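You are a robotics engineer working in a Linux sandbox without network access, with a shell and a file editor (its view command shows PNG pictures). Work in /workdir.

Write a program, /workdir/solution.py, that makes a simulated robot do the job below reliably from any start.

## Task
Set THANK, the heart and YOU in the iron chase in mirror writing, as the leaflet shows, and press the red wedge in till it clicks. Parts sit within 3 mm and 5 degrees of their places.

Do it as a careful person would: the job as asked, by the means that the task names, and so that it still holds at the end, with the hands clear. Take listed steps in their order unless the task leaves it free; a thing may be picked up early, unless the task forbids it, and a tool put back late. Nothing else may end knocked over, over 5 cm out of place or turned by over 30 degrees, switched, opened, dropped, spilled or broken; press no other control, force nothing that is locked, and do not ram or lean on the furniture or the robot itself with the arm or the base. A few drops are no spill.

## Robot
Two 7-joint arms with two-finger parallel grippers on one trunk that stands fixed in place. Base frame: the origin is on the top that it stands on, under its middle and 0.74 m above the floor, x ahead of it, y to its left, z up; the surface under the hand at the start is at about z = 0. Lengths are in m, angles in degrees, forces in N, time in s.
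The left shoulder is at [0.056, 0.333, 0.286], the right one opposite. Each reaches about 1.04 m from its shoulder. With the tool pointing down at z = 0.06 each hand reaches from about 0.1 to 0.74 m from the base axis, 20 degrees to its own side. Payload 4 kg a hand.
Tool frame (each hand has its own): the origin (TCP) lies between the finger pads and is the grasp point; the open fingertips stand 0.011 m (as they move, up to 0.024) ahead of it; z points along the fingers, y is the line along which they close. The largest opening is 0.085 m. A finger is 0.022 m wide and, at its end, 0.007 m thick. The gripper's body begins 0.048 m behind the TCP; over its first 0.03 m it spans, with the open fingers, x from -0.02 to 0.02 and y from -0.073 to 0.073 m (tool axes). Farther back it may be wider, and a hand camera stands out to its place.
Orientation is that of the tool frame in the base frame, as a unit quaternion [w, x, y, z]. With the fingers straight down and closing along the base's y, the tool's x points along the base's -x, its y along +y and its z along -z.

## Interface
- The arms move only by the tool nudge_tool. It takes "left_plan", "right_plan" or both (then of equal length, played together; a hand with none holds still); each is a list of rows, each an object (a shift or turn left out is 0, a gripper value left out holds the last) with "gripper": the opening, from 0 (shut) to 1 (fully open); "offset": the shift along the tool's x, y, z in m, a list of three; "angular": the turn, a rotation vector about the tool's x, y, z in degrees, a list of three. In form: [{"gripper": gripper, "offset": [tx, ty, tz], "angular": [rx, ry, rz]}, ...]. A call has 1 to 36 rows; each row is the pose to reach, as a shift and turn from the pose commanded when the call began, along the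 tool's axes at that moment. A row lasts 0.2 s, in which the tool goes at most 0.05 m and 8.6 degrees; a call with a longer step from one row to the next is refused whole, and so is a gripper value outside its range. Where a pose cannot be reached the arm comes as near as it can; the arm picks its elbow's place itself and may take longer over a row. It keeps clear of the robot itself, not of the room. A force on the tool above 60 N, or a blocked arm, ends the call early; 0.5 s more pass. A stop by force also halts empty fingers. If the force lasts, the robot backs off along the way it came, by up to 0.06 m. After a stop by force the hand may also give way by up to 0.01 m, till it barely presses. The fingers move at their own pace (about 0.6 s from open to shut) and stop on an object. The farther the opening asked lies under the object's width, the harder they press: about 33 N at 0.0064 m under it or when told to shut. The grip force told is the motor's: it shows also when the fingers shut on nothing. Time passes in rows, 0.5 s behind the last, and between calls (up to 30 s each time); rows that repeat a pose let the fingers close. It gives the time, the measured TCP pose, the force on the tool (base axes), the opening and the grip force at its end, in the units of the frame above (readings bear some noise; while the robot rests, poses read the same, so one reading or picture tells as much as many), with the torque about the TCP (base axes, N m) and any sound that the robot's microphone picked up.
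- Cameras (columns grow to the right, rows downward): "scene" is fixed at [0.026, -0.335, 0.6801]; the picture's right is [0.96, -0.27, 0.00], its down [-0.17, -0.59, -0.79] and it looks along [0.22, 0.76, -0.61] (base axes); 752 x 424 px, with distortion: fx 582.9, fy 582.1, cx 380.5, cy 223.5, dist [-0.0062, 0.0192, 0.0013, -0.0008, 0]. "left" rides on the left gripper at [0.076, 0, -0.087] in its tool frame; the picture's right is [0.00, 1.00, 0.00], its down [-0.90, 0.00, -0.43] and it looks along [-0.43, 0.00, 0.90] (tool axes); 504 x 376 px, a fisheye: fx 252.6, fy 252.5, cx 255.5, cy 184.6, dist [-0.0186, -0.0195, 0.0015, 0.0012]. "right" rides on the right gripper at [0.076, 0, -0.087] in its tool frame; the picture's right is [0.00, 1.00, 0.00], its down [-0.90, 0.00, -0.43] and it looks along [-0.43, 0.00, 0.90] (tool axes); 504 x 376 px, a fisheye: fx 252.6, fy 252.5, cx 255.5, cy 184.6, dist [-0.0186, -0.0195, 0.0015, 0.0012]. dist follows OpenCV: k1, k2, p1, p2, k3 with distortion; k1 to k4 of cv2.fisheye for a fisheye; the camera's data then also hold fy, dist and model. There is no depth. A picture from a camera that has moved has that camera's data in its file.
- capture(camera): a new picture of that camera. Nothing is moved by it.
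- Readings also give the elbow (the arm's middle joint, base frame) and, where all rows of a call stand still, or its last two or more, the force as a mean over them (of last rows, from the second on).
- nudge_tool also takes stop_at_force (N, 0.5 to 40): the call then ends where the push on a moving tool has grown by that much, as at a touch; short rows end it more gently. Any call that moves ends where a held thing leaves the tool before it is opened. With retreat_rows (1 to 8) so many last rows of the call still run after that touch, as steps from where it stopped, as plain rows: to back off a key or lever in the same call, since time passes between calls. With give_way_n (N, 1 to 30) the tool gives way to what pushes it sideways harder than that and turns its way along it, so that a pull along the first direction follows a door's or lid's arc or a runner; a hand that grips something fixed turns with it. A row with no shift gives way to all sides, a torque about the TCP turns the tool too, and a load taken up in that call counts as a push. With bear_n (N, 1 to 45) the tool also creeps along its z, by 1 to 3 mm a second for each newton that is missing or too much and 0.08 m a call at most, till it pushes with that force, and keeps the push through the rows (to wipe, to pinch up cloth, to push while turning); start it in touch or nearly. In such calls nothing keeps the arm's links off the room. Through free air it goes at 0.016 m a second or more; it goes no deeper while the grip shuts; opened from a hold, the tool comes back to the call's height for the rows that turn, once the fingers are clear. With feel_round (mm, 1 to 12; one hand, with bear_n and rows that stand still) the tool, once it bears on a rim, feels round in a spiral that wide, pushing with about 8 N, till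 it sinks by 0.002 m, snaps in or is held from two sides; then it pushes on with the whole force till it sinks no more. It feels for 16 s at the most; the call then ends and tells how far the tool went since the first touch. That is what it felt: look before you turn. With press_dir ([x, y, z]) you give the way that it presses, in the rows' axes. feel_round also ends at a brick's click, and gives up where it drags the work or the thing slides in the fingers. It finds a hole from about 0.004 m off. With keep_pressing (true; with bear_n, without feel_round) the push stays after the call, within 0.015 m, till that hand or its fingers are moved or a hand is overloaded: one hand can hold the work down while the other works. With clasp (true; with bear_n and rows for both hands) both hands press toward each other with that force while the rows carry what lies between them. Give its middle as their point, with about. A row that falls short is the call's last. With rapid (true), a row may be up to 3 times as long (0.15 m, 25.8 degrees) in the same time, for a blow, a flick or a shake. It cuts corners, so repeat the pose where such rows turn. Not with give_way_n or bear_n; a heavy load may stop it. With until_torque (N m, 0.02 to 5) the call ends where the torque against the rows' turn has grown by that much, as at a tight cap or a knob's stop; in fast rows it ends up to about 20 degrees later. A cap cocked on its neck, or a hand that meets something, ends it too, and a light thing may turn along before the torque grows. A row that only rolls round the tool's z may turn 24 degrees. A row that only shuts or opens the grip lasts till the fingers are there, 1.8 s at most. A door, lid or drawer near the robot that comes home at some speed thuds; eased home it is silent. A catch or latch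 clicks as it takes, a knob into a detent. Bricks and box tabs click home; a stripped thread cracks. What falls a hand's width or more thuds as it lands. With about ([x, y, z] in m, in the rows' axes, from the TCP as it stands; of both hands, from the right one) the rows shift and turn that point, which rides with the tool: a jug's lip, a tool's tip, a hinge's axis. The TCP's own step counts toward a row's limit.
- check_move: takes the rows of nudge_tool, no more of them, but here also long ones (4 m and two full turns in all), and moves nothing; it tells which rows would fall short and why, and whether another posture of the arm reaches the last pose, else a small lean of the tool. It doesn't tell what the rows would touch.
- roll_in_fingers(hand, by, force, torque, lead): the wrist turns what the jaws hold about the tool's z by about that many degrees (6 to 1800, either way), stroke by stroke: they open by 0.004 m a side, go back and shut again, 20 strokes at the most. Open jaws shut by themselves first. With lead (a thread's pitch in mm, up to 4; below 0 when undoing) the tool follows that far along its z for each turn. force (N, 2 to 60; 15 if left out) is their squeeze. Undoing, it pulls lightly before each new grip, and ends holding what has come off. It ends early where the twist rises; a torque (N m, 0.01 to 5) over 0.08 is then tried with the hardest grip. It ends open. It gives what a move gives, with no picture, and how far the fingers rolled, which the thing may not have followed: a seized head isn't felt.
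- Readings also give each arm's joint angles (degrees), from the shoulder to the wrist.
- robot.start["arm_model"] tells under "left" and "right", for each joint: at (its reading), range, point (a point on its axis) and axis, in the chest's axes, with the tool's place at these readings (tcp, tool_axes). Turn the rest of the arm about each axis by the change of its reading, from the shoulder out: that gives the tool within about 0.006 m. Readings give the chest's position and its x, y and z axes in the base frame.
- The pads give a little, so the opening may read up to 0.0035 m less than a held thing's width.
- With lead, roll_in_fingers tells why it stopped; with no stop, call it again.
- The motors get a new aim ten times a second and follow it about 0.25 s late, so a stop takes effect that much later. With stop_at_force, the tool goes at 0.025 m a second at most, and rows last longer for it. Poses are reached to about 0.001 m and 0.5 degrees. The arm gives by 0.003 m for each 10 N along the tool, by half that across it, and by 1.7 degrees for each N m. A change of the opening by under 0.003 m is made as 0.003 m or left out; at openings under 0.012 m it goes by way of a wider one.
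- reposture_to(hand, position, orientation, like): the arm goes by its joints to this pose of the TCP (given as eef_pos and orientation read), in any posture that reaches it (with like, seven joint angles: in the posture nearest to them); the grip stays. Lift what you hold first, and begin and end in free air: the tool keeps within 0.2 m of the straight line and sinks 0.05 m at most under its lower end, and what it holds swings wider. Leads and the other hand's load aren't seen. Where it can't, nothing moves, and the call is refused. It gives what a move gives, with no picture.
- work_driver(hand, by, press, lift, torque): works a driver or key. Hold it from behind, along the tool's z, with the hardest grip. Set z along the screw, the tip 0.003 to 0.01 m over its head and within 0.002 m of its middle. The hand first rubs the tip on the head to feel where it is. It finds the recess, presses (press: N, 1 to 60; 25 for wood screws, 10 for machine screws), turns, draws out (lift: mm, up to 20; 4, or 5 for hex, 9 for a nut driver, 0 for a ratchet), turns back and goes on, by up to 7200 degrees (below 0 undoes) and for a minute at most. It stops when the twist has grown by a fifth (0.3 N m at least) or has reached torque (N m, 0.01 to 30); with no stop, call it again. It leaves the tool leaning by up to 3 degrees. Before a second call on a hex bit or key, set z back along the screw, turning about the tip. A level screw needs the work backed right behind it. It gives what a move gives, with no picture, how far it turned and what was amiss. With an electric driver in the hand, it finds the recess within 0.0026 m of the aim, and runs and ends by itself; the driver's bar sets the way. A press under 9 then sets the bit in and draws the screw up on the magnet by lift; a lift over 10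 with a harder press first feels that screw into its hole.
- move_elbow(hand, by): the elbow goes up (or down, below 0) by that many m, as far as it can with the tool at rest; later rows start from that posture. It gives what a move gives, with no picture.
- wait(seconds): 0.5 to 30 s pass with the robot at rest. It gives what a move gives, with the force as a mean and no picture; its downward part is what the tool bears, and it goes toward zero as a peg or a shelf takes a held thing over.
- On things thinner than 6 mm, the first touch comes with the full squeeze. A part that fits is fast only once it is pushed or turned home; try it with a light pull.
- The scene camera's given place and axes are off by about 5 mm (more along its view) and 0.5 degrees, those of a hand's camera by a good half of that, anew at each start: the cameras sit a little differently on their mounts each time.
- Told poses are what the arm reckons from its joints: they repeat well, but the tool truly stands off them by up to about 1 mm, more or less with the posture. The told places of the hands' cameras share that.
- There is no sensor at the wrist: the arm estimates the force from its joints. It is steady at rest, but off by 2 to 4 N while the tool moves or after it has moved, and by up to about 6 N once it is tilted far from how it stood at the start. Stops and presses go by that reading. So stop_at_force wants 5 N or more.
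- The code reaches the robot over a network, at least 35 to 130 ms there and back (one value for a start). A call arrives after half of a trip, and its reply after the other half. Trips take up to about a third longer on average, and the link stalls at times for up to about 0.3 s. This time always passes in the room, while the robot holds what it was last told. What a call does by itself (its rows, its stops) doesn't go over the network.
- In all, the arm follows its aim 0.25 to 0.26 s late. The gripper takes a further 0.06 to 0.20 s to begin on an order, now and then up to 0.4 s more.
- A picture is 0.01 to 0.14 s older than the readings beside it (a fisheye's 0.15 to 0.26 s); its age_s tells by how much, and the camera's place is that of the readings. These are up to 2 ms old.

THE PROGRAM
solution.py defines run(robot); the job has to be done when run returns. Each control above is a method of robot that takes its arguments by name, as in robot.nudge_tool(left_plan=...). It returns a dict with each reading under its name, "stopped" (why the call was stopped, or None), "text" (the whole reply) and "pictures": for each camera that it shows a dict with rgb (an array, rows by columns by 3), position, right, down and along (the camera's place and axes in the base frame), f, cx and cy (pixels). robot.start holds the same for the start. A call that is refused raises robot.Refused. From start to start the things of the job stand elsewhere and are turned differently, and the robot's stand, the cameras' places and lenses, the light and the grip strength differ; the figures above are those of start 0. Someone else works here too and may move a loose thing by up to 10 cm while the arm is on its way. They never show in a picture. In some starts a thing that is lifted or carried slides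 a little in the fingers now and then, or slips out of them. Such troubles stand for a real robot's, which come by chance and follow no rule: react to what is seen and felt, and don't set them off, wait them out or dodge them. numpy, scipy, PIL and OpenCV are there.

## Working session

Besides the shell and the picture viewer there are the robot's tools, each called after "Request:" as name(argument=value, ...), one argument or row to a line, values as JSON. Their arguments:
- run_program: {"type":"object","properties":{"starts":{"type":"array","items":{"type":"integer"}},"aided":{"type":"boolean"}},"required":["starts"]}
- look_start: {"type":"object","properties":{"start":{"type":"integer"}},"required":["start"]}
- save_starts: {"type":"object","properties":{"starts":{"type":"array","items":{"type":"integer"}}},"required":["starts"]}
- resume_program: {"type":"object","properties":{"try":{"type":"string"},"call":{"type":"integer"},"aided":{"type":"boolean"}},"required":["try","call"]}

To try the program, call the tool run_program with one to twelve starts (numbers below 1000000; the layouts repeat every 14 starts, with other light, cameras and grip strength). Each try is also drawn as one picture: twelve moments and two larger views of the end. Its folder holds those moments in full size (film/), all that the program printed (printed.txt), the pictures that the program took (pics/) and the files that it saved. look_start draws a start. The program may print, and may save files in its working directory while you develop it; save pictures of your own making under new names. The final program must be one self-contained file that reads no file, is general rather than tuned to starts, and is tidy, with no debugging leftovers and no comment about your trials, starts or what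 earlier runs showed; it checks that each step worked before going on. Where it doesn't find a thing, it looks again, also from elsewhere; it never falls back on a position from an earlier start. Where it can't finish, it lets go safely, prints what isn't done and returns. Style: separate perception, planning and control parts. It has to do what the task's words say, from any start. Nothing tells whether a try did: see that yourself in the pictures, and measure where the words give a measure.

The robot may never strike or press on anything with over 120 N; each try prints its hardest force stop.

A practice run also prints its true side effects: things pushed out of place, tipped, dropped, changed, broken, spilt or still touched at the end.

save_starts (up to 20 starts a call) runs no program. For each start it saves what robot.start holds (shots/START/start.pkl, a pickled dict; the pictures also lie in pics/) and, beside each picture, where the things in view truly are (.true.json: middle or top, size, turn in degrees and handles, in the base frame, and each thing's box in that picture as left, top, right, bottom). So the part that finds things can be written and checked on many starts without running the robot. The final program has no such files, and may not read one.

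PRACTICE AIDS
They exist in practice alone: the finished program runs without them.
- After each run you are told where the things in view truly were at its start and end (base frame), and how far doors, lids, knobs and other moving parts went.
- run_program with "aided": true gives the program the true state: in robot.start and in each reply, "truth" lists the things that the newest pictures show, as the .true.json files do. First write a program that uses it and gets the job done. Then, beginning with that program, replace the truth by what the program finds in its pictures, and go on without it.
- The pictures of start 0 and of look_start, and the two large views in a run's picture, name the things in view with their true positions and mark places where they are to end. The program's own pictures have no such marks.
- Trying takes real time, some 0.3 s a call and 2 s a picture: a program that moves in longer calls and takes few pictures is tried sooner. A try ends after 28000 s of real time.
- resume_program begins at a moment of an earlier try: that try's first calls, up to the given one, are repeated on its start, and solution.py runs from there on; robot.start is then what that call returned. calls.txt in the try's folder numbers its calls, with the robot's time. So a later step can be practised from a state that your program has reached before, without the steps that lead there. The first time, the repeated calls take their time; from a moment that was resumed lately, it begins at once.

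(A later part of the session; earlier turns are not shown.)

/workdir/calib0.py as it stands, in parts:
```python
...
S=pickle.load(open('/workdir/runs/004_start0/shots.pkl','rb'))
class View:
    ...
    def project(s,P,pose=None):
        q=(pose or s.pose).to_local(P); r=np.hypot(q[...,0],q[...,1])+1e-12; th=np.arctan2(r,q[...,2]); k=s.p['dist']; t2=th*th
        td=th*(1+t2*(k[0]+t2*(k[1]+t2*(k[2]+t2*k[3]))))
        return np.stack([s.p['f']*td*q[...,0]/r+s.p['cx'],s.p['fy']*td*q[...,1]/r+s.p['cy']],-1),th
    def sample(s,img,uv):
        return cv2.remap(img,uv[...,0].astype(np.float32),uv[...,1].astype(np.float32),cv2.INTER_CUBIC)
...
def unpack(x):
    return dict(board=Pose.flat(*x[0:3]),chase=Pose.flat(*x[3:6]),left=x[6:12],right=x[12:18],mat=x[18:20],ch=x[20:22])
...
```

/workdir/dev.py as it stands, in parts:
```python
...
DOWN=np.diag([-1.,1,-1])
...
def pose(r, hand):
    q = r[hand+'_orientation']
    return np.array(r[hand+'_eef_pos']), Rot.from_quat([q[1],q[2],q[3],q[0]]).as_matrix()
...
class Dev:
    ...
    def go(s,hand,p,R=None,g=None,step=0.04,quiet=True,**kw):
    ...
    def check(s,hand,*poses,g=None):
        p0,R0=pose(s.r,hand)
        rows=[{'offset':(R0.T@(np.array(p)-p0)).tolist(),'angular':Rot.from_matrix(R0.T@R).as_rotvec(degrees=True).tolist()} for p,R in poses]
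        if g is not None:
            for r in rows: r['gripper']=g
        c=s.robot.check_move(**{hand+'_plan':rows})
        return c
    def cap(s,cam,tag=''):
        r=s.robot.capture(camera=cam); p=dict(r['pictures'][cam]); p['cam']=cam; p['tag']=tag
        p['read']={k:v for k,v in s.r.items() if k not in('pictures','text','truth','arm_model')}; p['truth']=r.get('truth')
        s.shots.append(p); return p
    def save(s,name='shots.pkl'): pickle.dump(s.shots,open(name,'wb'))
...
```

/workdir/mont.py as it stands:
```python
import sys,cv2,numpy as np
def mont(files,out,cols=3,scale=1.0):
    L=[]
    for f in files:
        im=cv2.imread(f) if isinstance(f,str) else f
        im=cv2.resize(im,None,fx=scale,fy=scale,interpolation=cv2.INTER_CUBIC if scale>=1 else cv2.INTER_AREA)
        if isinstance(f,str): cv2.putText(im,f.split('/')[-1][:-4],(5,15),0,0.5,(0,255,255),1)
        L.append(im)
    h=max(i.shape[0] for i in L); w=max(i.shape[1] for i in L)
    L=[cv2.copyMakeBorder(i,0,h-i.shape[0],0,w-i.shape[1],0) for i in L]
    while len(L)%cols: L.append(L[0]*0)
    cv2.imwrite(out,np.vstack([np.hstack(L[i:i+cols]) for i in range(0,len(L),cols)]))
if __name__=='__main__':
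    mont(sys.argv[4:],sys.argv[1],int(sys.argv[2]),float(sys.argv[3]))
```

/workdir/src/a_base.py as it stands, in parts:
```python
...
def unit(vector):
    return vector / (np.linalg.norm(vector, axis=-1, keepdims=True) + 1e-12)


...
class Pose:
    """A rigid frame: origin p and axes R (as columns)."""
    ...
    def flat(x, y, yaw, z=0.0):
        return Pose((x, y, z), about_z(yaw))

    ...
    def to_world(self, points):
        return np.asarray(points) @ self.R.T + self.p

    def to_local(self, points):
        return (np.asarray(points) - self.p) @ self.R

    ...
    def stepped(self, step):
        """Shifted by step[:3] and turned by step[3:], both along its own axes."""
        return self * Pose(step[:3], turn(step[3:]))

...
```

```bash
cd /workdir; cut -c1-480 runs/005_start0/printed.txt
```

```text
a [0.2573, 0.2201, 0.0807] [0.001, 0.0, 1.0, 0.0] [69.9, 49.4, -0.4, 73.2, 0.4, 57.3, 109.5] [0.1752, -0.032, 0.56] 2.8 5
30 [0.2553, 0.2194, 0.0795] [0.001, -0.259, 0.966, 0.001] [65.7, 49.8, -9.0, 73.6, 8.2, 57.0, 134.1] [0.1972, -0.0399, 0.5578] 5.1 8
-30 [0.2549, 0.2208, 0.0794] [0.0, 0.258, 0.966, -0.001] [74.0, 49.5, 7.2, 73.4, -6.5, 57.6, 84.2] [0.1529, -0.0231, 0.5579] 7.5 14
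-90 [0.2566, 0.2197, 0.0801] [-0.002, 0.708, 0.707, -0.001] [81.1, 50.4, 21.6, 74.0, -19.6, 59.2, 33.3] [0.1161, -0.0089, 0.552] 10.0 19
-150 [0.2563, 0.2205, 0.0803] [0.002, 0.967, 0.256, 0.002] [88.3, 53.0, 35.9, 74.0, -31.3, 62.8, -19.5] [0.076, 0.0079, 0.5359] 12.2 25
-210 [0.255, 0.2196, 0.0796] [-0.001, 0.967, -0.256, -0.001] [94.1, 56.6, 49.5, 75.1, -43.6, 67.5, -71.1] [0.0419, 0.024, 0.5129] 14.5 30
-240 [0.2561, 0.2198, 0.0803] [0.001, 0.866, -0.501, 0.0] [95.8, 58.6, 54.5, 74.6, -47.6, 70.3, -99.4] [0.032, 0.0309, 0.5008] 16.1 34
-150 [0.2563, 0.2209, 0.0799] [0.001, 0.965, 0.262, 0.0] [88.5, 53.2, 36.6, 74.1, -32.3, 63.0, -18.1] [0.075, 0.0089, 0.535] 19.4 40
-90 [0.2562, 0.2194, 0.0798] [-0.001, 0.708, 0.706, -0.001] [81.8, 50.5, 22.7, 74.0, -20.3, 59.4, 33.5] [0.1122, -0.0079, 0.5521] 21.6 45
elbow [0.2563, 0.2193, 0.0802] [0.0, 0.71, 0.705, 0.0] [77.2, 49.6, 13.5, 73.8, -12.2, 58.0, 27.8] [0.1371, -0.0181, 0.558] 22.9 49
{'right hand out of reach, approached as far as the arm can': 'row 1'}
servo [0.2558, 0.21, 0.0651] [-0.001, 0.706, 0.708, -0.001] [76.8, 49.7, 13.0, 76.8, -12.2, 54.8, 28.9] [0.1391, -0.018, 0.5571] 23.6 51
servo [0.2559, 0.2099, 0.0648] [0.0, 0.706, 0.708, 0.0] [76.8, 49.7, 13.0, 76.8, -12.2, 54.8, 28.9] [0.1391, -0.018, 0.5571] 24.4 52
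servo [0.2559, 0.21, 0.0649] [0.0, 0.706, 0.708, 0.0] [76.8, 49.7, 13.0, 76.8, -12.2, 54.8, 28.9] [0.1391, -0.018, 0.5571] 25.2 54
servo [0.2558, 0.21, 0.0649] [0.0, 0.709, 0.705, 0.0] [76.9, 49.7, 13.1, 76.8, -12.3, 54.8, 28.4] [0.1381, -0.0179, 0.557] 26.0 55
servo [0.2565, 0.3006, 0.0648] [0.0, 0.706, 0.708, 0.001] [77.4, 61.0, 12.8, 51.1, -11.9, 68.8, 23.4] [0.1461, 0.029, 0.4888] 27.2 58
servo [0.2563, 0.2994, 0.0657] [0.0, 0.709, 0.705, 0.0] [77.3, 60.8, 12.8, 51.3, -12.0, 68.8, 23.1] [0.146, 0.028, 0.4901] 28.2 60
servo [0.2566, 0.3006, 0.0645] [0.0, 0.705, 0.709, 0.0] [77.2, 61.1, 12.7, 51.0, -11.9, 69.0, 23.5] [0.147, 0.0288, 0.4879] 29.0 61
servo [0.2552, 0.2997, 0.0655] [0.0, 0.709, 0.705, 0.0] [77.4, 60.8, 12.8, 51.4, -11.9, 68.8, 23.0] [0.1458, 0.028, 0.4899] 29.7 62
servo+.5 [0.2565, 0.2993, 0.0641] [0.0, 0.705, 0.709, 0.0] [77.2, 60.9, 12.6, 51.3, -11.8, 68.7, 23.6] [0.147, 0.028, 0.4891] 30.5 64
servo+.5 [0.2566, 0.3003, 0.0651] [0.0, 0.709, 0.705, 0.0] [77.3, 61.0, 12.7, 50.9, -11.9, 69.1, 23.0] [0.1471, 0.029, 0.4882] 31.3 66
servo+.5 [0.2569, 0.3003, 0.0653] [0.0, 0.705, 0.709, 0.0] [77.2, 61.0, 12.6, 50.9, -11.8, 69.1, 23.5] [0.147, 0.0281, 0.488] 32.1 68
vert yaw-90 0.5 right hand would fall short: row 10, 11, 12, 13, 14, 15, 16, 17, 18, 19, 20, 21, 22, 23, 24, 25, 26, 27, 28, 29, 30 (row 10: the arm would meet the robot's body; short by 0.004 m and 0.0 degrees; no clear posture reaches the last pose from here)
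vert yaw-90 1.0 right hand would fall short: row 10, 11, 12, 13, 14, 15, 16, 17, 18, 19, 20, 21, 22, 23, 24, 25, 26, 27, 28, 29, 30 (row 10: the arm would meet the robot's body; short by 0.004 m and 0.0 degrees; no clear posture reaches the last pose from here)
vert yaw180 0.5 right hand would fall short: row 16, 17, 18, 19, 20, 21, 22, 23, 24, 25, 26, 27, 28, 29, 30 (row 16: the arm would meet the other arm; short by 0.007 m and 0.0 degrees; no clear posture reaches the last pose from here)
vert yaw180 1.0 right hand would fall short: row 16, 17, 18, 19, 20, 21, 22, 23, 24, 25, 26, 27, 28, 29, 30 (row 16: the arm would meet the other arm; short by 0.007 m and 0.0 degrees; no clear posture reaches the last pose from here)
tilt20 yaw180 0.5 right hand would fall short: row 25, 26, 27, 28, 29, 30 (row 25: the arm would meet the robot's body; short by 0.004 m and 0.0 degrees; no clear posture reaches the last pose from here; it does with the tool turned by [20.0, 21.0, -7.0] degrees about the base axes)
tilt20 yaw180 1.0 right hand would fall short: row 25, 26, 27, 28, 29, 30 (row 25: the arm would meet the robot's body; short by 0.004 m and 0.0 degrees; no clear posture reaches the last pose from here; it does with the tool turned by [20.0, 21.0, -7.0] degrees about the base axes)
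tilt35 yaw180 0.5 right hand would fall short: row 1, 2, 3, 4, 5 (row 1: joint 4 at its end (1 is at the shoulder); short by 0.028 m and 51.0 degrees; another posture of the arm reaches the last pose)
tilt35 yaw180 1.0 right hand would fall short: row 1, 2, 3, 4, 5 (row 1: joint 4 at its end (1 is at the shoulder); short by 0.028 m and 51.0 degrees; another posture of the arm reaches the last pose)
tilt50 yaw180 0.5 right hand would fall short: row 1, 2, 3, 4, 5, 6, 7, 8, 9, 10, 11, 12, 13, 14, 15, 16, 17, 18, 19, 20, 21, 22 (row 1: joint 4 at its end (1 is at the shoulder); short by 0.039 m and 71.0 degrees; another posture of the arm reaches the last pose)
tilt50 yaw180 1.0 right hand would fall short: row 1, 2, 3, 4, 5, 6, 7, 8, 9, 10, 11, 12, 13, 14, 15, 16, 17, 18, 19, 20, 21, 22 (row 1: joint 4 at its end (1 is at the shoulder); short by 0.039 m and 71.0 degrees; another posture of the arm reaches the last pose)
tilt50 yaw0 0.5 right hand would fall short: row 1, 2, 3, 4, 5, 6, 7, 8, 9, 10, 11, 12, 13, 14, 15, 16, 17, 18, 19, 20, 21, 22 (row 1: joint 4 at its end (1 is at the shoulder); short by 0.01 m and 16.0 degrees; another posture of the arm reaches the last pose)
tilt50 yaw0 1.0 right hand would fall short: row 1, 2, 3, 4, 5, 6, 7, 8, 9, 10, 11, 12, 13, 14, 15, 16, 17, 18, 19, 20, 21, 22 (row 1: joint 4 at its end (1 is at the shoulder); short by 0.01 m and 16.0 degrees; another posture of the arm reaches the last pose)
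tilt35 yaw-135 0.5 right hand would fall short: row 1, 2, 3, 4, 5, 23, 24, 25, 26, 27, 28, 29, 30 (row 1: joint 4 at its end (1 is at the shoulder); short by 0.014 m and 13.0 degrees; no clear posture reaches the last pose from here)
tilt35 yaw-135 1.0 right hand would fall short: row 1, 2, 3, 4, 5, 23, 24, 25, 26, 27, 28, 29, 30 (row 1: joint 4 at its end (1 is at the shoulder); short by 0.014 m and 13.0 degrees; no clear posture reaches the last pose from here)
tiltx40,y20 yaw-90 0.5 right hand would fall short: row 17, 18, 19, 20, 21, 22, 23, 24, 25, 26, 27, 28, 29, 30 (row 17: the arm would meet the robot's body; short by 0.003 m and 0.0 degrees; no clear posture reaches the last pose from here)
tiltx40,y20 yaw-90 1.0 right hand would fall short: row 17, 18, 19, 20, 21, 22, 23, 24, 25, 26, 27, 28, 29, 30 (row 17: the arm would meet the robot's body; short by 0.003 m and 0.0 degrees; no clear posture reaches the last pose from here)
pole every row is in reach
pole right hand would fall short: row 28, 29, 30 (row 28: the arm would meet the robot's body; short by 0.007 m and 0.0 degrees; no clear posture reaches the last pose from here; it does with the tool turned by [-15.0, 0.0, 0.0] degrees about the base axes)
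pole right hand would fall short: row 25, 26, 27, 28, 29, 30 (row 25: the arm would meet the robot's body; short by 0.006 m and 0.0 degrees; no clear posture reaches the last pose from here)
right to [0.27  0.21  0.042] at [0.2658 0.2109 0.043 ] F [-5.9, -0.2, 3.2] w 0.0 27.0 q [75.3, 52.1, 12.1, 76.2, -12.0, 53.1, 29.6] stopped None {}
right to [0.256 0.21  0.042] at [0.2621 0.2093 0.0426] F [1.7, 0.2, 2.1] w 0.0 26.7 q [76.1, 51.7, 12.3, 77.4, -11.8, 52.0, 28.8] stopped None {}
right to [0.24  0.21  0.042] at [0.2434 0.2105 0.0429] F [0.4, 0.6, 1.7] w 0.0 26.4 q [77.7, 50.9, 12.0, 79.1, -11.9, 50.8, 27.2] stopped stopped in row 12 (right hand): the force on the tool changed by as much as was asked; the commanded pose now lies on the row's line, as far along as the tool got {'stopped in row 12 (right hand)': "the force on the tool changed by as much as was asked; the commanded pose now lies on the row's line, as far along as the tool got"}
end [0.258, 0.2095, 0.0793] [0.001, 0.708, 0.706, 0.0] [76.0, 48.6, 11.9, 76.0, -10.7, 56.6, 27.6] [0.142, -0.0241, 0.5628] 43.4 106
```

```bash
cd /workdir; cat > t.py <<'E'
from calib0 import *
from mont import mont
from dev import pose
x=np.load('x0.npy'); m=unpack(x); L=[]
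for i,ax in ((37,0),(39,1),(41,1)):
    v=View(S[i]); v.pose=v.told.stepped(m['left']); T=Pose(*pose(S[i]['read'],'right'))
    a,z=np.meshgrid(np.arange(-0.11,0.11,0.0004),np.arange(-0.24,0.04,0.0004))
    P=np.zeros(a.shape+(3,)); P[...,ax]=a; P[...,2]=z
    im=v.sample(v.rgb,v.project(T.to_world(P))[0])[...,::-1]; im=(255*np.clip(im/255,0,1)**0.5).astype('uint8').copy()
    for t in range(-100,101,20):
        c=int((t+110)/.4); cv2.line(im,(c,0),(c,700),(0,200,255),1); cv2.putText(im,str(t),(c+2,12),0,0.4,(0,0,255),1)
    for t in range(-220,40,20):
        c=int((t+240)/.4); cv2.line(im,(0,c),(550,c),(0,200,255),1); cv2.putText(im,str(t),(2,c-2),0,0.4,(0,0,255),1)
    L.append(im); print(T.to_local(v.pose.p))
mont(L,'v/m.png',3)
E
python3 t.py
```

```text
[-0.00196563  0.27333703 -0.07984073]
[-0.27239536 -0.00128752 -0.07860232]
[-0.27258449 -0.00165906 -0.07947932]
```

View /workdir/v/m.png

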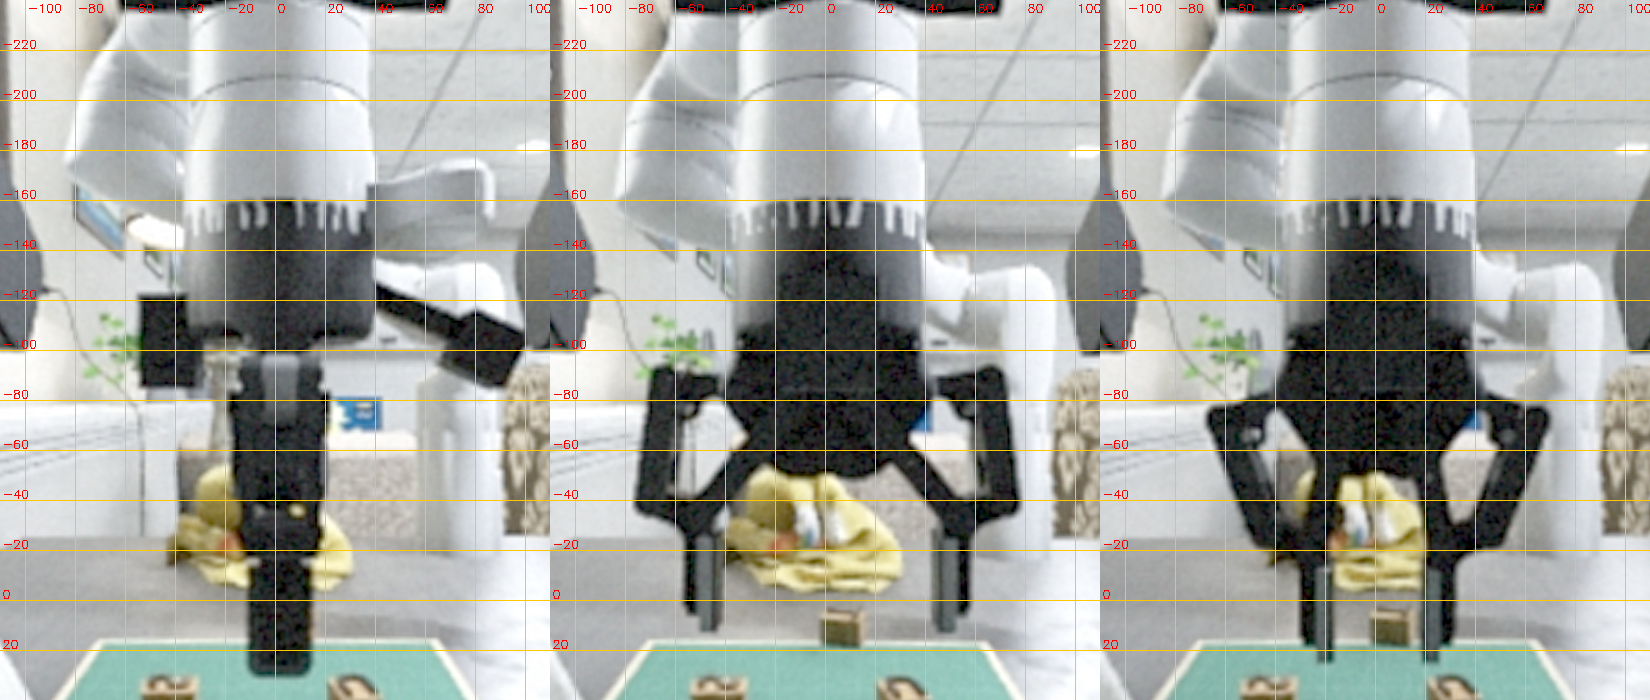

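```bash
cd /workdir; cat > src/b_model.py <<'E'


# ======================================================================================================
# What the things look like
# ======================================================================================================

BOARD_HALF = np.array([310, 120]) * MM
MAT_HALF = np.array([304, 114]) * MM
MAT_GRID = 25.4 * MM
BOARD_TOP = 9 * MM

CHASE_HALF = np.array([119.5, 26.5]) * MM
CHANNEL_HALF = np.array([107.5, 14.5]) * MM
CHASE_FLOOR = BOARD_TOP + 5 * MM
CHASE_RIM = BOARD_TOP + 16 * MM
E
cat > src/c_view.py <<'E'


# ======================================================================================================
# Perception: pictures
# ======================================================================================================

MAT_CHROMA = np.array([-0.55, 0.18])  # log(red / green) and log(green / blue) of the mat in white light


def ramp(x, low, high):
    return np.clip((x - low) / (high - low), 0, 1)


class View:
    """One picture. mount is the camera's offset from its told place, shared by all views of that camera."""

    def __init__(self, camera, picture, mount):
        self.camera, self.mount, self.rgb = camera, mount, picture["rgb"]
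        u, _, vt = np.linalg.svd(np.stack([picture[k] for k in ("right", "down", "along")], axis=1))
        self.told = Pose(picture["position"], u @ vt)
        self.focal = np.array([picture["f"], picture.get("fy", picture["f"])])
        self.centre = np.array([picture["cx"], picture["cy"]])
        self.dist = np.r_[picture.get("dist", []), np.zeros(5)]
        self.fisheye = picture.get("model") == "fisheye"
        self.blocked = np.zeros(self.rgb.shape[:2], np.uint8)

    @property
    def pose(self):
        return self.told.stepped(self.mount)

    def project(self, points, pose=None):
        q, k = (pose or self.pose).to_local(points), self.dist
        if self.fisheye:
            r = np.hypot(q[..., 0], q[..., 1]) + 1e-12
            a = np.minimum(np.arctan2(r, q[..., 2]), 1.5)
            s = a * a
            xy = q[..., :2] * (a * (1 + s * (k[0] + s * (k[1] + s * (k[2] + s * k[3])))) / r)[..., None]
        else:
            xy = np.clip(q[..., :2] / np.maximum(q[..., 2:], 1e-3), -1.2, 1.2)
            x, y = xy[..., 0], xy[..., 1]
            s = x * x + y * y
            skew = np.stack([2 * k[2] * x * y + k[3] * (s + 2 * x * x), 2 * k[3] * x * y + k[2] * (s + 2 * y * y)], -1)
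            xy = xy * (1 + s * (k[0] + s * (k[1] + s * k[4])))[..., None] + skew
        return xy * self.focal + self.centre

    @staticmethod
    def sample(image, pixels, outside=0):
        pixels = pixels.astype(np.float32)
        if pixels.ndim == 2:
            return View.sample(image, pixels[None], outside)[0]
        return cv2.remap(image, pixels, None, cv2.INTER_LINEAR, borderValue=outside)

    def shows(self, pixels):
        """Whether these pixels lie in the picture and aren't hidden by the camera's own hand."""
        inside = np.linalg.norm((pixels - self.centre) / self.focal, axis=-1) < 1.0
        return inside & (self.sample(self.blocked * np.float32(1), pixels, outside=1) == 0)

    def brightness(self):
        return cv2.cvtColor(self.rgb.astype(np.float32), cv2.COLOR_RGB2GRAY)

    def chroma(self):
        """log(red / green) and log(green / blue), with the camera's colour cast taken out."""
        level = np.log(cv2.GaussianBlur(self.rgb.astype(np.float32), (0, 0), 0.6) + 4)
        chroma = level[..., :2] - level[..., 1:]
        mat = (chroma[..., 0] < -0.33) & (chroma[..., 1] > 0) & (self.rgb[..., 1] > 60)
        if mat.sum() > 500:
            chroma -= np.clip(np.median(chroma[mat], axis=0) - MAT_CHROMA, -0.15, 0.15).astype(np.float32)
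        return chroma

    def greenness(self):
        chroma = self.chroma()
        return ramp(-chroma[..., 0], 0.15, 0.3) * ramp(chroma[..., 1], -0.08, 0.02)
E
cat > src/d_fixture.py <<'E'


# ======================================================================================================
# Perception: board, chase and the cameras' mounts
# ======================================================================================================


def line_samples(across_x, across_y, half, z, step):
    """Points with in-plane normals on lines of constant x and of constant y that span +-half."""
    points, normals = [], []
    for axis, places in enumerate((across_x, across_y)):
        reach = half[1 - axis] - 3 * MM
        for place in places:
            for t in np.linspace(-reach, reach, max(4, int(2 * reach / step))):
                points.append((place, t, z) if axis == 0 else (t, place, z))
                normals.append(np.eye(3)[axis] * (-1 if place < 0 else 1))
    return np.array(points), np.array(normals)


def rectangle_samples(half, z, step):
    return line_samples((-half[0], half[0]), (-half[1], half[1]), half, z, step)


MAT_EDGE = rectangle_samples(MAT_HALF, BOARD_TOP, 8 * MM)
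MAT_LINES = line_samples(np.arange(-11, 12) * MAT_GRID, np.arange(-4, 5) * MAT_GRID, MAT_HALF, BOARD_TOP, 11 * MM)
CHASE_OUTER = rectangle_samples(CHASE_HALF, CHASE_RIM, 4 * MM)
CHASE_INNER = rectangle_samples(CHANNEL_HALF, CHASE_RIM, 4 * MM)


@dataclass
class Edges:
    """Model points of the board or the chase, and where in a view their edges were found."""
    view: View
    body: str
    points: np.ndarray
    pixels: np.ndarray
    normals: np.ndarray

    def errors(self, body_pose, camera_pose):
        found = self.view.project(body_pose.to_world(self.points), camera_pose) - self.pixels
        return (found * self.normals).sum(axis=1)


def find_edges(view, body, pose, samples, kind, reach, image, wanted=None):
    """Searches across each sample for a bright line ("ridge"), a step up along its normal ("rise") or any "step"."""
    points, normals = samples
    world, outward = pose.to_world(points), normals @ pose.R.T
    pixels = view.project(world)
    keep = view.shows(pixels) & (np.linalg.norm(world - view.pose.p, axis=1) < 0.42)
    if wanted is not None:
        keep &= wanted(world, outward)
    if not keep.any():
        return Edges(view, body, points[keep], pixels[keep], pixels[keep])
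    points, world, outward, pixels = points[keep], world[keep], outward[keep], pixels[keep]
    along = unit(view.project(world + MM * np.cross(UP, outward)) - pixels)
    across = along[:, ::-1] * (-1, 1)
    across *= np.sign(((view.project(world + MM * outward) - pixels) * across).sum(axis=1))[:, None]
    offsets = np.arange(-reach - 2, reach + 2.1, 0.5)
    line = pixels[:, None] + offsets[:, None] * across[:, None]
    profile = sum(view.sample(image, line + k * along[:, None]) for k in range(-3, 4)) / 7
    if kind == "ridge":
        sides = np.stack([profile[:, :-8], profile[:, 8:]])
        response, least = profile[:, 4:-4] - sides.mean(axis=0), 1.5 + 0.6 * np.ptp(sides, axis=0)
    else:
        response = profile[:, 6:-2] - profile[:, 2:-6]
        response, least = np.abs(response) if kind == "step" else response, np.full(response.shape, 7)
    rows, best = np.arange(len(points)), response.argmax(axis=1)
    peak = np.clip(best, 1, response.shape[1] - 2)
    before, top, after = (response[rows, peak + k] for k in (-1, 0, 1))
    good = (peak == best) & (top > least[rows, peak])
    shift = offsets[4:-4][peak] + 0.25 * (before - after) / (before - 2 * top + after - 1e-6)
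    return Edges(view, body, points[good], (pixels + shift[:, None] * across)[good], across[good])


def board_edges(view, board, chase, reach):
    brightness, green = view.brightness(), view.greenness()

    def on_mat(world, outward, offsets):
        return np.all([view.sample(green, view.project(world + k * MM * outward)) > 0.6 for k in offsets], axis=0)

    found = [find_edges(view, "board", board, MAT_EDGE, "rise", reach, brightness,
                        lambda world, outward: on_mat(world, outward, (-4 - reach,)))]
    if reach < 6:
        found.append(find_edges(view, "board", board, MAT_LINES, "ridge", reach, brightness,
                                lambda world, outward: on_mat(world, outward, (-3, 3))))
    return found


def chase_edges(view, chase, reach):
    brightness, eye = view.brightness(), view.pose.p

    def clear_of_foot(world, outward):
        """An outer edge is left out where the foot of its wall shows right beside it."""
        gap = np.linalg.norm(view.project(world - UP * (CHASE_RIM - BOARD_TOP)) - view.project(world), axis=1)
        facing = ((eye - world) * outward).sum(axis=1)
        return (facing < 0) | (gap * facing / np.linalg.norm((eye - world)[:, :2], axis=1) > 2 * reach)

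    return [find_edges(view, "chase", chase, CHASE_OUTER, "step", reach, brightness, clear_of_foot),
            find_edges(view, "chase", chase, CHASE_INNER, "rise", reach, brightness)]


def calibrate(views, board, chase, mount):
    """Fits the board, the chase and one camera's mount (in place) to that camera's views."""
    start = np.r_[board.p[:2], board.yaw, chase.p[:2], chase.yaw, np.zeros(6)]
    spread = np.r_[[0.02, 0.02, 0.1] * 2, [3 * MM] * 3, [0.3 * DEG] * 3]
    x = np.r_[start[:6], mount]
    for reach in (12, 7, 4, 2.5, 2):
        edges = [e for view in views for e in board_edges(view, board, chase, reach) + chase_edges(view, chase, reach)]

        def errors(x):
            bodies = {"board": Pose.flat(*x[:3]), "chase": Pose.flat(*x[3:6])}
            return np.concatenate([e.errors(bodies[e.body], e.view.told.stepped(x[6:])) for e in edges]
                                  + [(x - start) / spread])

        x = least_squares(errors, x, loss="cauchy", f_scale=reach / 5, x_scale=MM, max_nfev=12).x
        board, chase, mount[:] = Pose.flat(*x[:3]), Pose.flat(*x[3:6]), x[6:]
    final = np.abs(errors(x))
    return board, chase, int((final < 1).sum()), float(np.median(final))
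E
cat > t.py <<'E'
import pickle,time
for f in ('a_base','b_model','c_view','d_fixture'): exec(open(f'src/{f}.py').read())
np.set_printoptions(suppress=True,precision=2,linewidth=150)
S=pickle.load(open('runs/004_start0/shots.pkl','rb')); S2=pickle.load(open('runs/005_start0/shots.pkl','rb'))
for name,sub in (('spin',S2[:8]),('spin4',S2[0:8:2]),('spin4b',S2[1:8:2]),('all',S[:20]),('a',S[:8]),('b',S[8:13]),('c',S[13:20]),('left',S[25:37]),('l1',S[25:37:2]),('l2',S[26:37:2])):
    m=np.zeros(6); V=[View(p['cam'],p,m) for p in sub]
    for v in V: v.blocked[215:]=1
    t=time.time(); b,c,n,e=calibrate(V,Pose.flat(0.278,0.302,-1.56),Pose.flat(0.258,0.302,-1.58),m)
    print(name,b.p[:2]*1e3,round(b.yaw/DEG,2),c.p[:2]*1e3,round(c.yaw/DEG,2),m[:3]*1e3,m[3:]/DEG,n,round(e,2),round(time.time()-t,1))
    if name=='spin':
        for v in V:
            for e in chase_edges(v,c,2):
                loc=e.points; r=e.errors(c,v.pose); sc=np.linalg.norm(c.to_world(loc)-v.pose.p,axis=1)/252*1e3
                big=np.abs(loc[:,1]).max() if len(loc) else 0
                print('   ',round(big*1e3,1),[(int(k.sum()),round(float(-np.median((r*sc)[k])),2)) if k.any() else None for k in (loc[:,1]==big,loc[:,1]==-big,loc[:,0]>big+0.092,loc[:,0]<-big-0.092)],end='')
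            print()
E
python3 t.py
```

```text
spin [248.62 302.37] -70.34 [229.57 295.77] -70.38 [-25.74   5.58  -1.21] [  0.34   8.66 -17.7 ] 2448 0.4 1.3
    26.5 [(4, -0.13), (28, -0.07), (11, 0.19), None]    14.5 [(7, -0.21), (19, 0.06), (5, 0.42), None]
    26.5 [(32, -0.96), (48, 0.54), (4, -0.54), None]    14.5 [(45, -0.85), (52, 0.62), (2, -0.09), (5, -0.39)]
    26.5 [(33, -0.19), (32, -0.03), None, None]    14.5 [(31, 0.04), (31, -0.03), None, None]
    26.5 [(37, -0.24), (28, -0.88), (4, -0.06), (3, -0.86)]    14.5 [(42, 0.56), (46, -0.15), (2, 0.12), (5, -0.75)]
    26.5 [(29, -0.22), (2, -1.13), (10, -0.56), None]    14.5 [(20, 0.51), (8, -0.12), (2, 0.56), None]
    26.5 [None, (5, -0.39), (3, -0.63), None]    14.5 [(10, 0.42), (8, -0.15), (5, -0.06), None]
    26.5 [(16, -0.55), (27, -0.21), (4, -0.86), (3, -1.06)]    14.5 [(21, 0.26), (26, 0.79), (2, -0.52), (5, -1.2)]
    26.5 [(33, 0.13), (29, -0.26), None, None]    14.5 [(33, 0.36), (32, -0.09), None, None]
spin4 [237.18 300.32] -62.29 [219.14 290.76] -62.13 [-36.48   8.64   0.5 ] [  0.1   12.29 -24.83] 1282 0.29 0.7
spin4b [207.69 286.79] -39.52 [194.98 271.13] -39.51 [-58.38  26.2    8.63] [  0.35  21.69 -45.73] 1285 0.24 0.7
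all [276.48 300.56] -90.01 [256.3  300.74] -90.22 [ 0.59  1.65 -3.23] [0.25 0.09 0.15] 3679 0.5 2.8
a [278.27 300.05] -90.49 [258.2  300.28] -90.42 [-0.05  0.94 -3.3 ] [0.09 0.13 0.61] 1526 0.39 1.1
b [277.28 299.2 ] -90.25 [257.04 299.13] -90.45 [ 0.76  0.99 -2.92] [ 0.29 -0.14  0.37] 857 0.36 0.7
c [278.56 297.84] -90.39 [258.25 300.  ] -90.45 [-1.    2.53 -2.62] [-0.04 -0.04  0.44] 1479 0.36 1.1
left [275.79 300.43] -89.97 [255.76 300.19] -90.11 [1.02 2.38 0.86] [ 0.15  0.11 -0.07] 2162 0.34 1.5
l1 [275.49 301.6 ] -89.93 [255.12 301.37] -90.15 [2.24 1.7  0.7 ] [ 0.05  0.1  -0.11] 1232 0.26 0.7
l2 [273.52 304.19] -89.99 [254.61 303.84] -89.39 [4.86 4.47 1.58] [ 0.15  0.05 -0.04] 985 0.32 0.7
```

```bash
cd /workdir; cat > t.py <<'E'
import pickle,time
for f in ('a_base','b_model','c_view','d_fixture'): exec(open(f'src/{f}.py').read())
np.set_printoptions(suppress=True,precision=2,linewidth=150)
S=pickle.load(open('runs/004_start0/shots.pkl','rb')); S2=pickle.load(open('runs/005_start0/shots.pkl','rb'))
b=Pose.flat(0.276,0.3,-np.pi/2); c=Pose.flat(0.256,0.3,-np.pi/2)
for i,p in enumerate(S2[:8]+S[:25]):
    m=np.r_[0.0006,0.0016,-0.003,0.004,0.001,0.002]; v=View(p['cam'],p,m); v.blocked[215:]=1
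    for reach in (5,3,2):
        E=board_edges(v,b,c,reach)
        f=lambda x:np.concatenate([e.errors(b,v.told.stepped(x)) for e in E])
        m[:]=least_squares(f,m.copy(),loss='cauchy',f_scale=0.4,x_scale=MM).x
    r=[e.errors(b,v.pose) for e in E]; C=[e.errors(c,v.pose) for e in chase_edges(v,c,2)]
    print(i,p['tag'],p['age_s'],'cam',m[:3]*1e3,m[3:]/DEG,'world',(v.pose.p-v.told.p)*1e3,[(len(k),round(np.median(abs(k)),2),round(np.median(k),2)) for k in r+C if len(k)])
E
python3 t.py | sed 's/np.float64//g'
```

```text
0 spin 0.221 cam [ 0.03  0.42 -3.38] [0.11 0.3  0.17] world [-0.95 -0.52  3.23] [(60, (0.17), (0.16)), (251, (0.18), (-0.07)), (43, (0.15), (-0.13)), (31, (0.34), (-0.28))]
1 spin 0.24 cam [-0.62  1.64 -3.06] [0.18 0.41 0.07] world [-0.17 -0.61  3.47] [(50, (0.19), (0.19)), (167, (0.2), (-0.11)), (86, (0.41), (0.41)), (105, (0.23), (-0.11))]
2 spin 0.248 cam [-0.87  1.77 -3.62] [ 0.38  0.3  -0.04] world [-0.86 -0.05  4.03] [(42, (0.09), (0.09)), (135, (0.21), (-0.05)), (66, (0.4), (0.3)), (65, (0.29), (-0.09))]
3 spin 0.224 cam [ 0.4   1.16 -2.63] [-0.05  0.17 -0.12] world [ 0.25 -0.3   2.88] [(52, (0.16), (0.16)), (178, (0.19), (-0.1)), (73, (0.63), (0.63)), (96, (0.25), (-0.23))]
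4 spin 0.242 cam [ 0.23  1.3  -3.28] [-0.03  0.18  0.02] world [ 0.1  -0.33  3.51] [(64, (0.2), (0.2)), (276, (0.17), (-0.08)), (44, (0.5), (0.5)), (32, (0.44), (-0.44))]
5 spin 0.237 cam [ 1.16  0.34 -3.01] [0.03 0.21 0.06] world [-0.51 -1.43  2.87] [(45, (0.27), (0.27)), (216, (0.17), (-0.03)), (11, (0.31), (0.31)), (22, (0.2), (-0.2))]
6 spin 0.223 cam [ 1.71  1.73 -3.83] [ 0.23 -0.08  0.57] world [ 0.93 -1.42  4.21] [(51, (0.14), (0.14)), (189, (0.17), (-0.07)), (68, (0.68), (0.68)), (98, (0.26), (-0.24))]
7 spin 0.222 cam [-0.67  1.52 -2.85] [0.27 0.06 0.05] world [-0.67 -0.15  3.23] [(41, (0.11), (0.11)), (136, (0.2), (-0.05)), (64, (0.39), (0.24)), (65, (0.27), (-0.12))]
8 t 0.245 cam [ 0.83  0.26 -3.97] [ 0.44 -0.2  -0.08] world [-1.48  0.83  3.7 ] [(13, (0.11), (0.11)), (158, (0.17), (-0.05)), (14, (0.5), (-0.49)), (6, (0.35), (0.35))]
9 t 0.23 cam [ 0.88 -0.55 -3.79] [-0.31  0.14  0.56] world [-1.82 -1.4   3.19] [(37, (0.09), (0.09)), (72, (0.17), (-0.08))]
10 t 0.233 cam [ 0.13  0.21 -2.91] [0.04 0.16 0.09] world [ 0.42 -0.99  2.72] [(42, (0.12), (0.12)), (89, (0.19), (-0.13))]
11 u 0.219 cam [-0.11  1.42 -3.13] [0.64 0.13 0.08] world [-0.07 -0.11  3.43] [(47, (0.17), (0.17)), (194, (0.15), (-0.04)), (34, (0.29), (0.22)), (77, (0.65), (-0.04))]
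12 u 0.238 cam [ 0.67  0.81 -3.06] [0.3  0.14 0.02] world [-0.88 -0.17  3.11] [(45, (0.28), (0.28)), (183, (0.14), (-0.06))]
13 u 0.224 cam [ 0.75  0.85 -3.12] [0.27 0.11 0.21] world [-0.36 -0.86  3.19] [(44, (0.27), (0.27)), (194, (0.22), (-0.06)), (11, (0.23), (-0.19)), (2, (0.44), (-0.44))]
14 s 0.219 cam [ 0.27  1.67 -3.29] [ 0.17  0.45 -0.06] world [-0.19  0.23  3.69] [(40, (0.25), (0.25)), (203, (0.18), (-0.06)), (26, (0.47), (0.47)), (14, (0.1), (-0.09))]
15 s 0.234 cam [ 0.22  1.52 -2.77] [0.11 0.41 0.19] world [-0.26  0.1   3.16] [(38, (0.23), (0.23)), (180, (0.17), (-0.07))]
16 h 0.242 cam [ 0.73 -0.06 -3.54] [ 0.12 -0.03 -0.02] world [-0.74 -1.59  3.16] [(23, (0.17), (0.17)), (88, (0.18), (-0.05)), (22, (0.3), (-0.13)), (28, (0.22), (-0.12))]
17 h 0.227 cam [ 0.89  0.84 -3.59] [-0.02  0.25  0.09] world [-0.22 -1.15  3.61] [(20, (0.14), (0.14)), (69, (0.18), (-0.04)), (61, (0.33), (0.17)), (74, (0.34), (-0.03))]
18 w 0.235 cam [ 0.58  1.36 -2.68] [ 0.09 -0.05  0.04] world [-0.5  -0.33  3.01] [(21, (0.19), (0.19)), (88, (0.19), (-0.07)), (66, (0.35), (-0.02)), (54, (0.59), (0.33))]
19 w 0.24 cam [ 1.34  0.62 -2.41] [ 0.26 -0.06 -0.01] world [-1.34 -0.46  2.45] [(22, (0.23), (0.23)), (119, (0.14), (-0.06)), (11, (0.47), (-0.47))]
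20 w 0.225 cam [ 0.95  1.08 -2.78] [0.34 0.03 0.24] world [-0.87  0.45  2.97] [(46, (0.21), (0.21)), (134, (0.16), (-0.08))]
21 a 0.237 cam [ 1.38  1.34 -3.36] [0.36 0.23 0.2 ] world [-1.4  -0.23  3.6 ] [(32, (0.1), (0.1)), (106, (0.24), (-0.09)), (50, (1.06), (-0.18)), (59, (0.53), (-0.05))]
22 a 0.222 cam [ 0.2   1.17 -4.28] [0.05 0.18 0.32] world [-0.66 -0.49  4.37] [(32, (0.14), (0.14)), (141, (0.17), (-0.07)), (81, (0.57), (0.57)), (71, (0.51), (-0.15))]
23 c 0.247 cam [ 0.03  0.92 -3.74] [0.18 0.2  0.31] world [-0.03 -0.78  3.77] [(34, (0.11), (0.11)), (155, (0.18), (-0.06)), (28, (0.28), (0.28)), (27, (0.26), (-0.12))]
24 c 0.222 cam [ 1.1   0.54 -3.39] [0.28 0.24 0.14] world [-1.13 -0.99  3.28] [(33, (0.11), (0.11)), (108, (0.22), (-0.07)), (44, (0.72), (0.72)), (46, (0.47), (0.01))]
25 c 0.226 cam [ 0.92  0.68 -3.66] [0.03 0.17 0.09] world [-0.94 -0.99  3.58] [(33, (0.09), (0.09)), (115, (0.2), (-0.09)), (48, (0.6), (0.6)), (45, (0.39), (0.18))]
26 c 0.246 cam [-1.05  0.73 -3.16] [0.16 0.3  0.06] world [-0.52 -1.16  3.16] [(10, (0.19), (0.19)), (178, (0.17), (-0.01)), (61, (0.9), (0.9)), (111, (0.24), (0.1))]
27 c 0.22 cam [-0.07  0.61 -2.72] [-0.09  0.47  0.31] world [-0.61 -0.19  2.71] [(19, (0.22), (0.22)), (200, (0.16), (-0.01)), (28, (0.71), (0.71)), (114, (0.29), (0.07))]
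28 fing 0.243 cam [ 0.39 -0.27 -3.36] [-0.41  0.25  0.21] world [-0.4  -1.67  2.93] [(37, (0.16), (0.11)), (77, (0.24), (-0.15))]
29 fing 0.236 cam [ 0.74 -0.88 -3.55] [-0.6   0.16  0.25] world [-0.73 -2.33  2.82] [(37, (0.2), (0.16)), (72, (0.27), (-0.23))]
30 fing 0.228 cam [ 0.42 -0.87 -3.64] [-0.55  0.18  0.23] world [-0.43 -2.35  2.91] [(37, (0.13), (0.11)), (76, (0.24), (-0.14))]
31 fing 0.236 cam [ 0.52 -0.51 -3.4 ] [-0.37  0.13  0.26] world [-0.51 -1.92  2.85] [(37, (0.15), (0.14)), (73, (0.23), (-0.19))]
32 fing 0.235 cam [ 0.68 -0.63 -3.41] [-0.5   0.17  0.18] world [-0.69 -2.03  2.8 ] [(37, (0.16), (0.08)), (76, (0.29), (-0.15))]
```

```bash
cd /workdir; cat > solution.py <<'E'
import sys,time; sys.path.insert(0,'/workdir')
from dev import *
def run(robot):
    d=Dev(robot); t0=time.time(); print('T0',t0)
    R=E('z',-90)@DOWN; p=np.array([0.256,0.21,0.07])
    d.go('right',[0.3,0.1,0.15],R); d.go('right',p,R,g=0.45)
    for dx,dyaw in ((0.02,0),(-0.02,0),(0,30),(0,-30)):
        d.go('right',p+[dx,0,0],E('z',dyaw)@R); d.go('right',p,R); d.cap('right',f'{dx},{dyaw} now')
        d.r=robot.wait(seconds=0.6); d.cap('right','later')
    def probe(hand,tip_to,Rr,direction):
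        ps=[(np.array(tip_to)+np.array(direction)*k*0.004-Rr[:,2]*0.02,Rr) for k in range(20,-6,-1)]
        t=d.check(hand,*ps)['text']
        if 'row 1,' in t or 'fall' not in t: return t[:150]
        k=int(t.split('row ')[1].split(',')[0].split(' ')[0]); return round(tip_to[0]+(21-k)*0.004,3), t.split('(')[1][:50]
    for g in (0.45,0.0):
        d.go('right',p,R,g=g);d.go('right',p,R,g=g)
        for name,Rr in (('vert yaw-90',R),('tilt25 yaw-135',E('y',25)@E('z',-135)@DOWN),('tiltx40,y20 yaw-90',E('y',20)@E('x',40)@R)):
            print(name,g,probe('right',[0.13,0.33,0.01],Rr,[1,0,0]))
    d.save(); print('T1',time.time())
E
```

```text
(no output)
```

Request:
run_program(
  starts=[0,5,10],
)

```text
start 0: the program ran to its end; ended at 23 s after 32 calls; force stops 0; side effects: none; picture: runs/006_start0/film.png
truly, at the start (base frame, m): letter t block middle [0.258, -0.004, 0.021], turned 74.0 degrees; letter h block middle [0.144, 0.192, 0.017], turned 111.0 degrees; letter a block middle [0.2, 0.304, 0.021], turned 112.0 degrees; letter n block middle [0.178, 0.461, 0.021], turned -108.0 degrees; letter k block middle [0.391, 0.551, 0.021], turned 169.0 degrees; heart block middle [0.338, 0.459, 0.021], turned 90.0 degrees; letter y block middle [0.272, 0.605, 0.021], turned 177.0 degrees; letter o block middle [0.17, 0.596, 0.021], turned -140.0 degrees; letter u block middle [0.23, 0.119, 0.021], turned 14.0 degrees; locking wedge middle [0.142, 0.136, 0.015], turned 114.0 degrees; letter s block middle [0.326, 0.115, 0.021], turned -87.0 degrees; wood type leaflet middle [0.5, 0.3, 0.133], turned -90.0 degrees; iron chase middle [0.256, 0.3, 0.017], turned -90.0 degrees; wood type project board middle [0.276, 0.3, 0.005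], turned -90.0 degrees; letter e block middle [0.261, 0.555, 0.021], turned -2.0 degrees; yellow rainbow t-shirt middle [0.294, -0.249, 0.033], its own corners (two of the hem, then the upper outer ends) [[0.228, -0.252, 0.002], [0.284, -0.254, 0.001], [0.322, -0.347, 0.001], [0.236, -0.171, 0.006]], the middle of its top edge [0.377, -0.255, 0.002], 20% lying open
truly, at the end (base frame, m): letter t block middle [0.258, -0.004, 0.021], turned 74.0 degrees; letter h block middle [0.144, 0.192, 0.017], turned 111.0 degrees; letter a block middle [0.2, 0.304, 0.021], turned 112.0 degrees; letter n block middle [0.178, 0.461, 0.021], turned -108.0 degrees; letter k block middle [0.391, 0.551, 0.021], turned 169.0 degrees; heart block middle [0.338, 0.459, 0.021], turned 90.0 degrees; letter y block middle [0.272, 0.605, 0.021], turned 177.0 degrees; letter o block middle [0.17, 0.596, 0.021], turned -140.0 degrees; letter u block middle [0.23, 0.119, 0.021], turned 14.0 degrees; locking wedge middle [0.142, 0.136, 0.015], turned 114.0 degrees; iron chase middle [0.256, 0.3, 0.017], turned -90.0 degrees; wood type project board middle [0.276, 0.3, 0.005], turned -90.0 degrees; letter s block middle [0.326, 0.115, 0.021], turned -87.0 degrees; wood type leaflet middle [0.5, 0.3, 0.133], turned -90.0 degrees; letter e block middle [0.261, 0.555, 0.021], turned -2.0 degrees
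T0 1798472154.897671
vert yaw-90 0.45 (0.182, "row 8: the arm would meet the robot's body; short ")
tilt25 yaw-135 0.45 (0.13, "row 21: the arm would meet the robot's body; short")
tiltx40,y20 yaw-90 0.45 (0.142, "row 18: the arm would meet the robot's body; short")
vert yaw-90 0.0 (0.174, "row 10: the arm would meet the robot's body; short")
tilt25 yaw-135 0.0 (0.122, "row 23: the arm would meet the robot's body; short")
tiltx40,y20 yaw-90 0.0 (0.126, "row 22: the arm would meet the robot's body; short")
T1 1798472183.7406807

start 5: the program ran to its end; ended at 25 s after 32 calls; force stops 0; side effects: none; picture: runs/006_start5/film.png
truly, at the start (base frame, m): letter t block middle [0.117, 0.052, 0.012], turned -13.0 degrees; letter h block middle [0.278, 0.071, 0.021], turned 47.0 degrees; letter a block middle [0.368, 0.016, 0.021], turned 15.0 degrees; letter n block middle [0.273, 0.46, 0.021], turned 34.0 degrees; letter k block middle [0.198, 0.595, 0.021], turned 149.0 degrees; heart block middle [0.326, 0.485, 0.021], turned -87.0 degrees; letter y block middle [0.163, 0.323, 0.021], turned 164.0 degrees; letter o block middle [0.171, 0.478, 0.021], turned 24.0 degrees; letter u block middle [0.13, 0.197, 0.01], turned 102.0 degrees; locking wedge middle [0.171, 0.239, 0.019], turned -109.0 degrees; letter s block middle [0.326, 0.115, 0.021], turned -87.0 degrees; letter e block middle [0.261, 0.555, 0.021], turned -2.0 degrees; wood type leaflet middle [0.5, 0.3, 0.133], turned -90.0 degrees; iron chase middle [0.256, 0.3, 0.017], turned -90.0 degrees; wood type project board middle [0.276, 0.3, 0.005], turned -90.0 degrees; crystal middle [0.756, 0.556, 0.17], turned -65.0 degrees
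truly, at the end (base frame, m): letter t block middle [0.117, 0.052, 0.012], turned -13.0 degrees; letter h block middle [0.278, 0.071, 0.021], turned 47.0 degrees; letter a block middle [0.368, 0.016, 0.021], turned 15.0 degrees; letter n block middle [0.273, 0.46, 0.021], turned 34.0 degrees; letter k block middle [0.198, 0.595, 0.021], turned 149.0 degrees; heart block middle [0.326, 0.485, 0.021], turned -87.0 degrees; letter y block middle [0.163, 0.323, 0.021], turned 164.0 degrees; letter o block middle [0.171, 0.478, 0.021], turned 24.0 degrees; letter u block middle [0.13, 0.197, 0.01], turned 102.0 degrees; locking wedge middle [0.171, 0.239, 0.019], turned -109.0 degrees; iron chase middle [0.256, 0.3, 0.017], turned -90.0 degrees; wood type project board middle [0.276, 0.3, 0.005], turned -90.0 degrees; letter s block middle [0.326, 0.115, 0.021], turned -87.0 degrees; wood type leaflet middle [0.5, 0.3, 0.133], turned -90.0 degrees; letter e block middle [0.261, 0.555, 0.021], turned -2.0 degrees; crystal middle [0.756, 0.556, 0.17], turned -65.0 degrees
T0 1798472154.1091626
vert yaw-90 0.45 (0.182, "row 8: the arm would meet the robot's body; short ")
tilt25 yaw-135 0.45 (0.13, "row 21: the arm would meet the robot's body; short")
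tiltx40,y20 yaw-90 0.45 (0.142, "row 18: the arm would meet the robot's body; short")
vert yaw-90 0.0 (0.174, "row 10: the arm would meet the robot's body; short")
tilt25 yaw-135 0.0 (0.122, "row 23: the arm would meet the robot's body; short")
tiltx40,y20 yaw-90 0.0 (0.126, "row 22: the arm would meet the robot's body; short")
T1 1798472184.290586

start 10: the program ran to its end; ended at 22 s after 32 calls; force stops 0; side effects: none; picture: runs/006_start10/film.png
truly, at the start (base frame, m): letter t block middle [0.202, 0.071, 0.021], turned 148.0 degrees; letter h block middle [0.302, 0.071, 0.021], turned -5.0 degrees; letter a block middle [0.201, 0.146, 0.021], turned -155.0 degrees; letter n block middle [0.169, 0.35, 0.021], turned 18.0 degrees; letter k block middle [0.161, 0.294, 0.021], turned -99.0 degrees; heart block middle [0.355, 0.475, 0.021], turned 142.0 degrees; letter y block middle [0.39, 0.619, 0.018], turned -150.0 degrees; letter o block middle [0.236, 0.483, 0.021], turned -161.0 degrees; letter u block middle [0.295, -0.035, 0.01], turned -56.0 degrees; locking wedge middle [0.332, 0.004, 0.019], turned 164.0 degrees; letter s block middle [0.326, 0.115, 0.021], turned -87.0 degrees; letter e block middle [0.261, 0.555, 0.021], turned -2.0 degrees; wood type leaflet middle [0.5, 0.3, 0.133], turned -90.0 degrees; iron chase middle [0.256, 0.3, 0.017], turned -90.0 degrees; wood type project board middle [0.276, 0.3, 0.005], turned -90.0 degrees; yellow rainbow t-shirt middle [0.294, -0.249, 0.033], its own corners (two of the hem, then the upper outer ends) [[0.228, -0.252, 0.002], [0.284, -0.254, 0.001], [0.322, -0.347, 0.001], [0.236, -0.171, 0.006]], the middle of its top edge [0.377, -0.255, 0.002], 20% lying open
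truly, at the end (base frame, m): letter t block middle [0.202, 0.071, 0.021], turned 148.0 degrees; letter h block middle [0.302, 0.071, 0.021], turned -5.0 degrees; letter a block middle [0.201, 0.146, 0.021], turned -155.0 degrees; letter n block middle [0.169, 0.35, 0.021], turned 18.0 degrees; letter k block middle [0.161, 0.294, 0.021], turned -99.0 degrees; heart block middle [0.355, 0.475, 0.021], turned 142.0 degrees; letter y block middle [0.39, 0.619, 0.018], turned -150.0 degrees; letter o block middle [0.236, 0.483, 0.021], turned -161.0 degrees; letter u block middle [0.295, -0.035, 0.01], turned -56.0 degrees; locking wedge middle [0.332, 0.004, 0.019], turned 164.0 degrees; iron chase middle [0.256, 0.3, 0.017], turned -90.0 degrees; wood type project board middle [0.276, 0.3, 0.005], turned -90.0 degrees; letter s block middle [0.326, 0.115, 0.021], turned -87.0 degrees; wood type leaflet middle [0.5, 0.3, 0.133], turned -90.0 degrees; letter e block middle [0.261, 0.555, 0.021], turned -2.0 degrees; crystal middle [0.756, 0.556, 0.17], turned -65.0 degrees
T0 1798472154.041174
vert yaw-90 0.45 (0.182, "row 8: the arm would meet the robot's body; short ")
tilt25 yaw-135 0.45 (0.13, "row 21: the arm would meet the robot's body; short")
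tiltx40,y20 yaw-90 0.45 (0.142, "row 18: the arm would meet the robot's body; short")
vert yaw-90 0.0 (0.174, "row 10: the arm would meet the robot's body; short")
tilt25 yaw-135 0.0 (0.122, "row 23: the arm would meet the robot's body; short")
tiltx40,y20 yaw-90 0.0 (0.126, "row 22: the arm would meet the robot's body; short")
T1 1798472182.4651723
```

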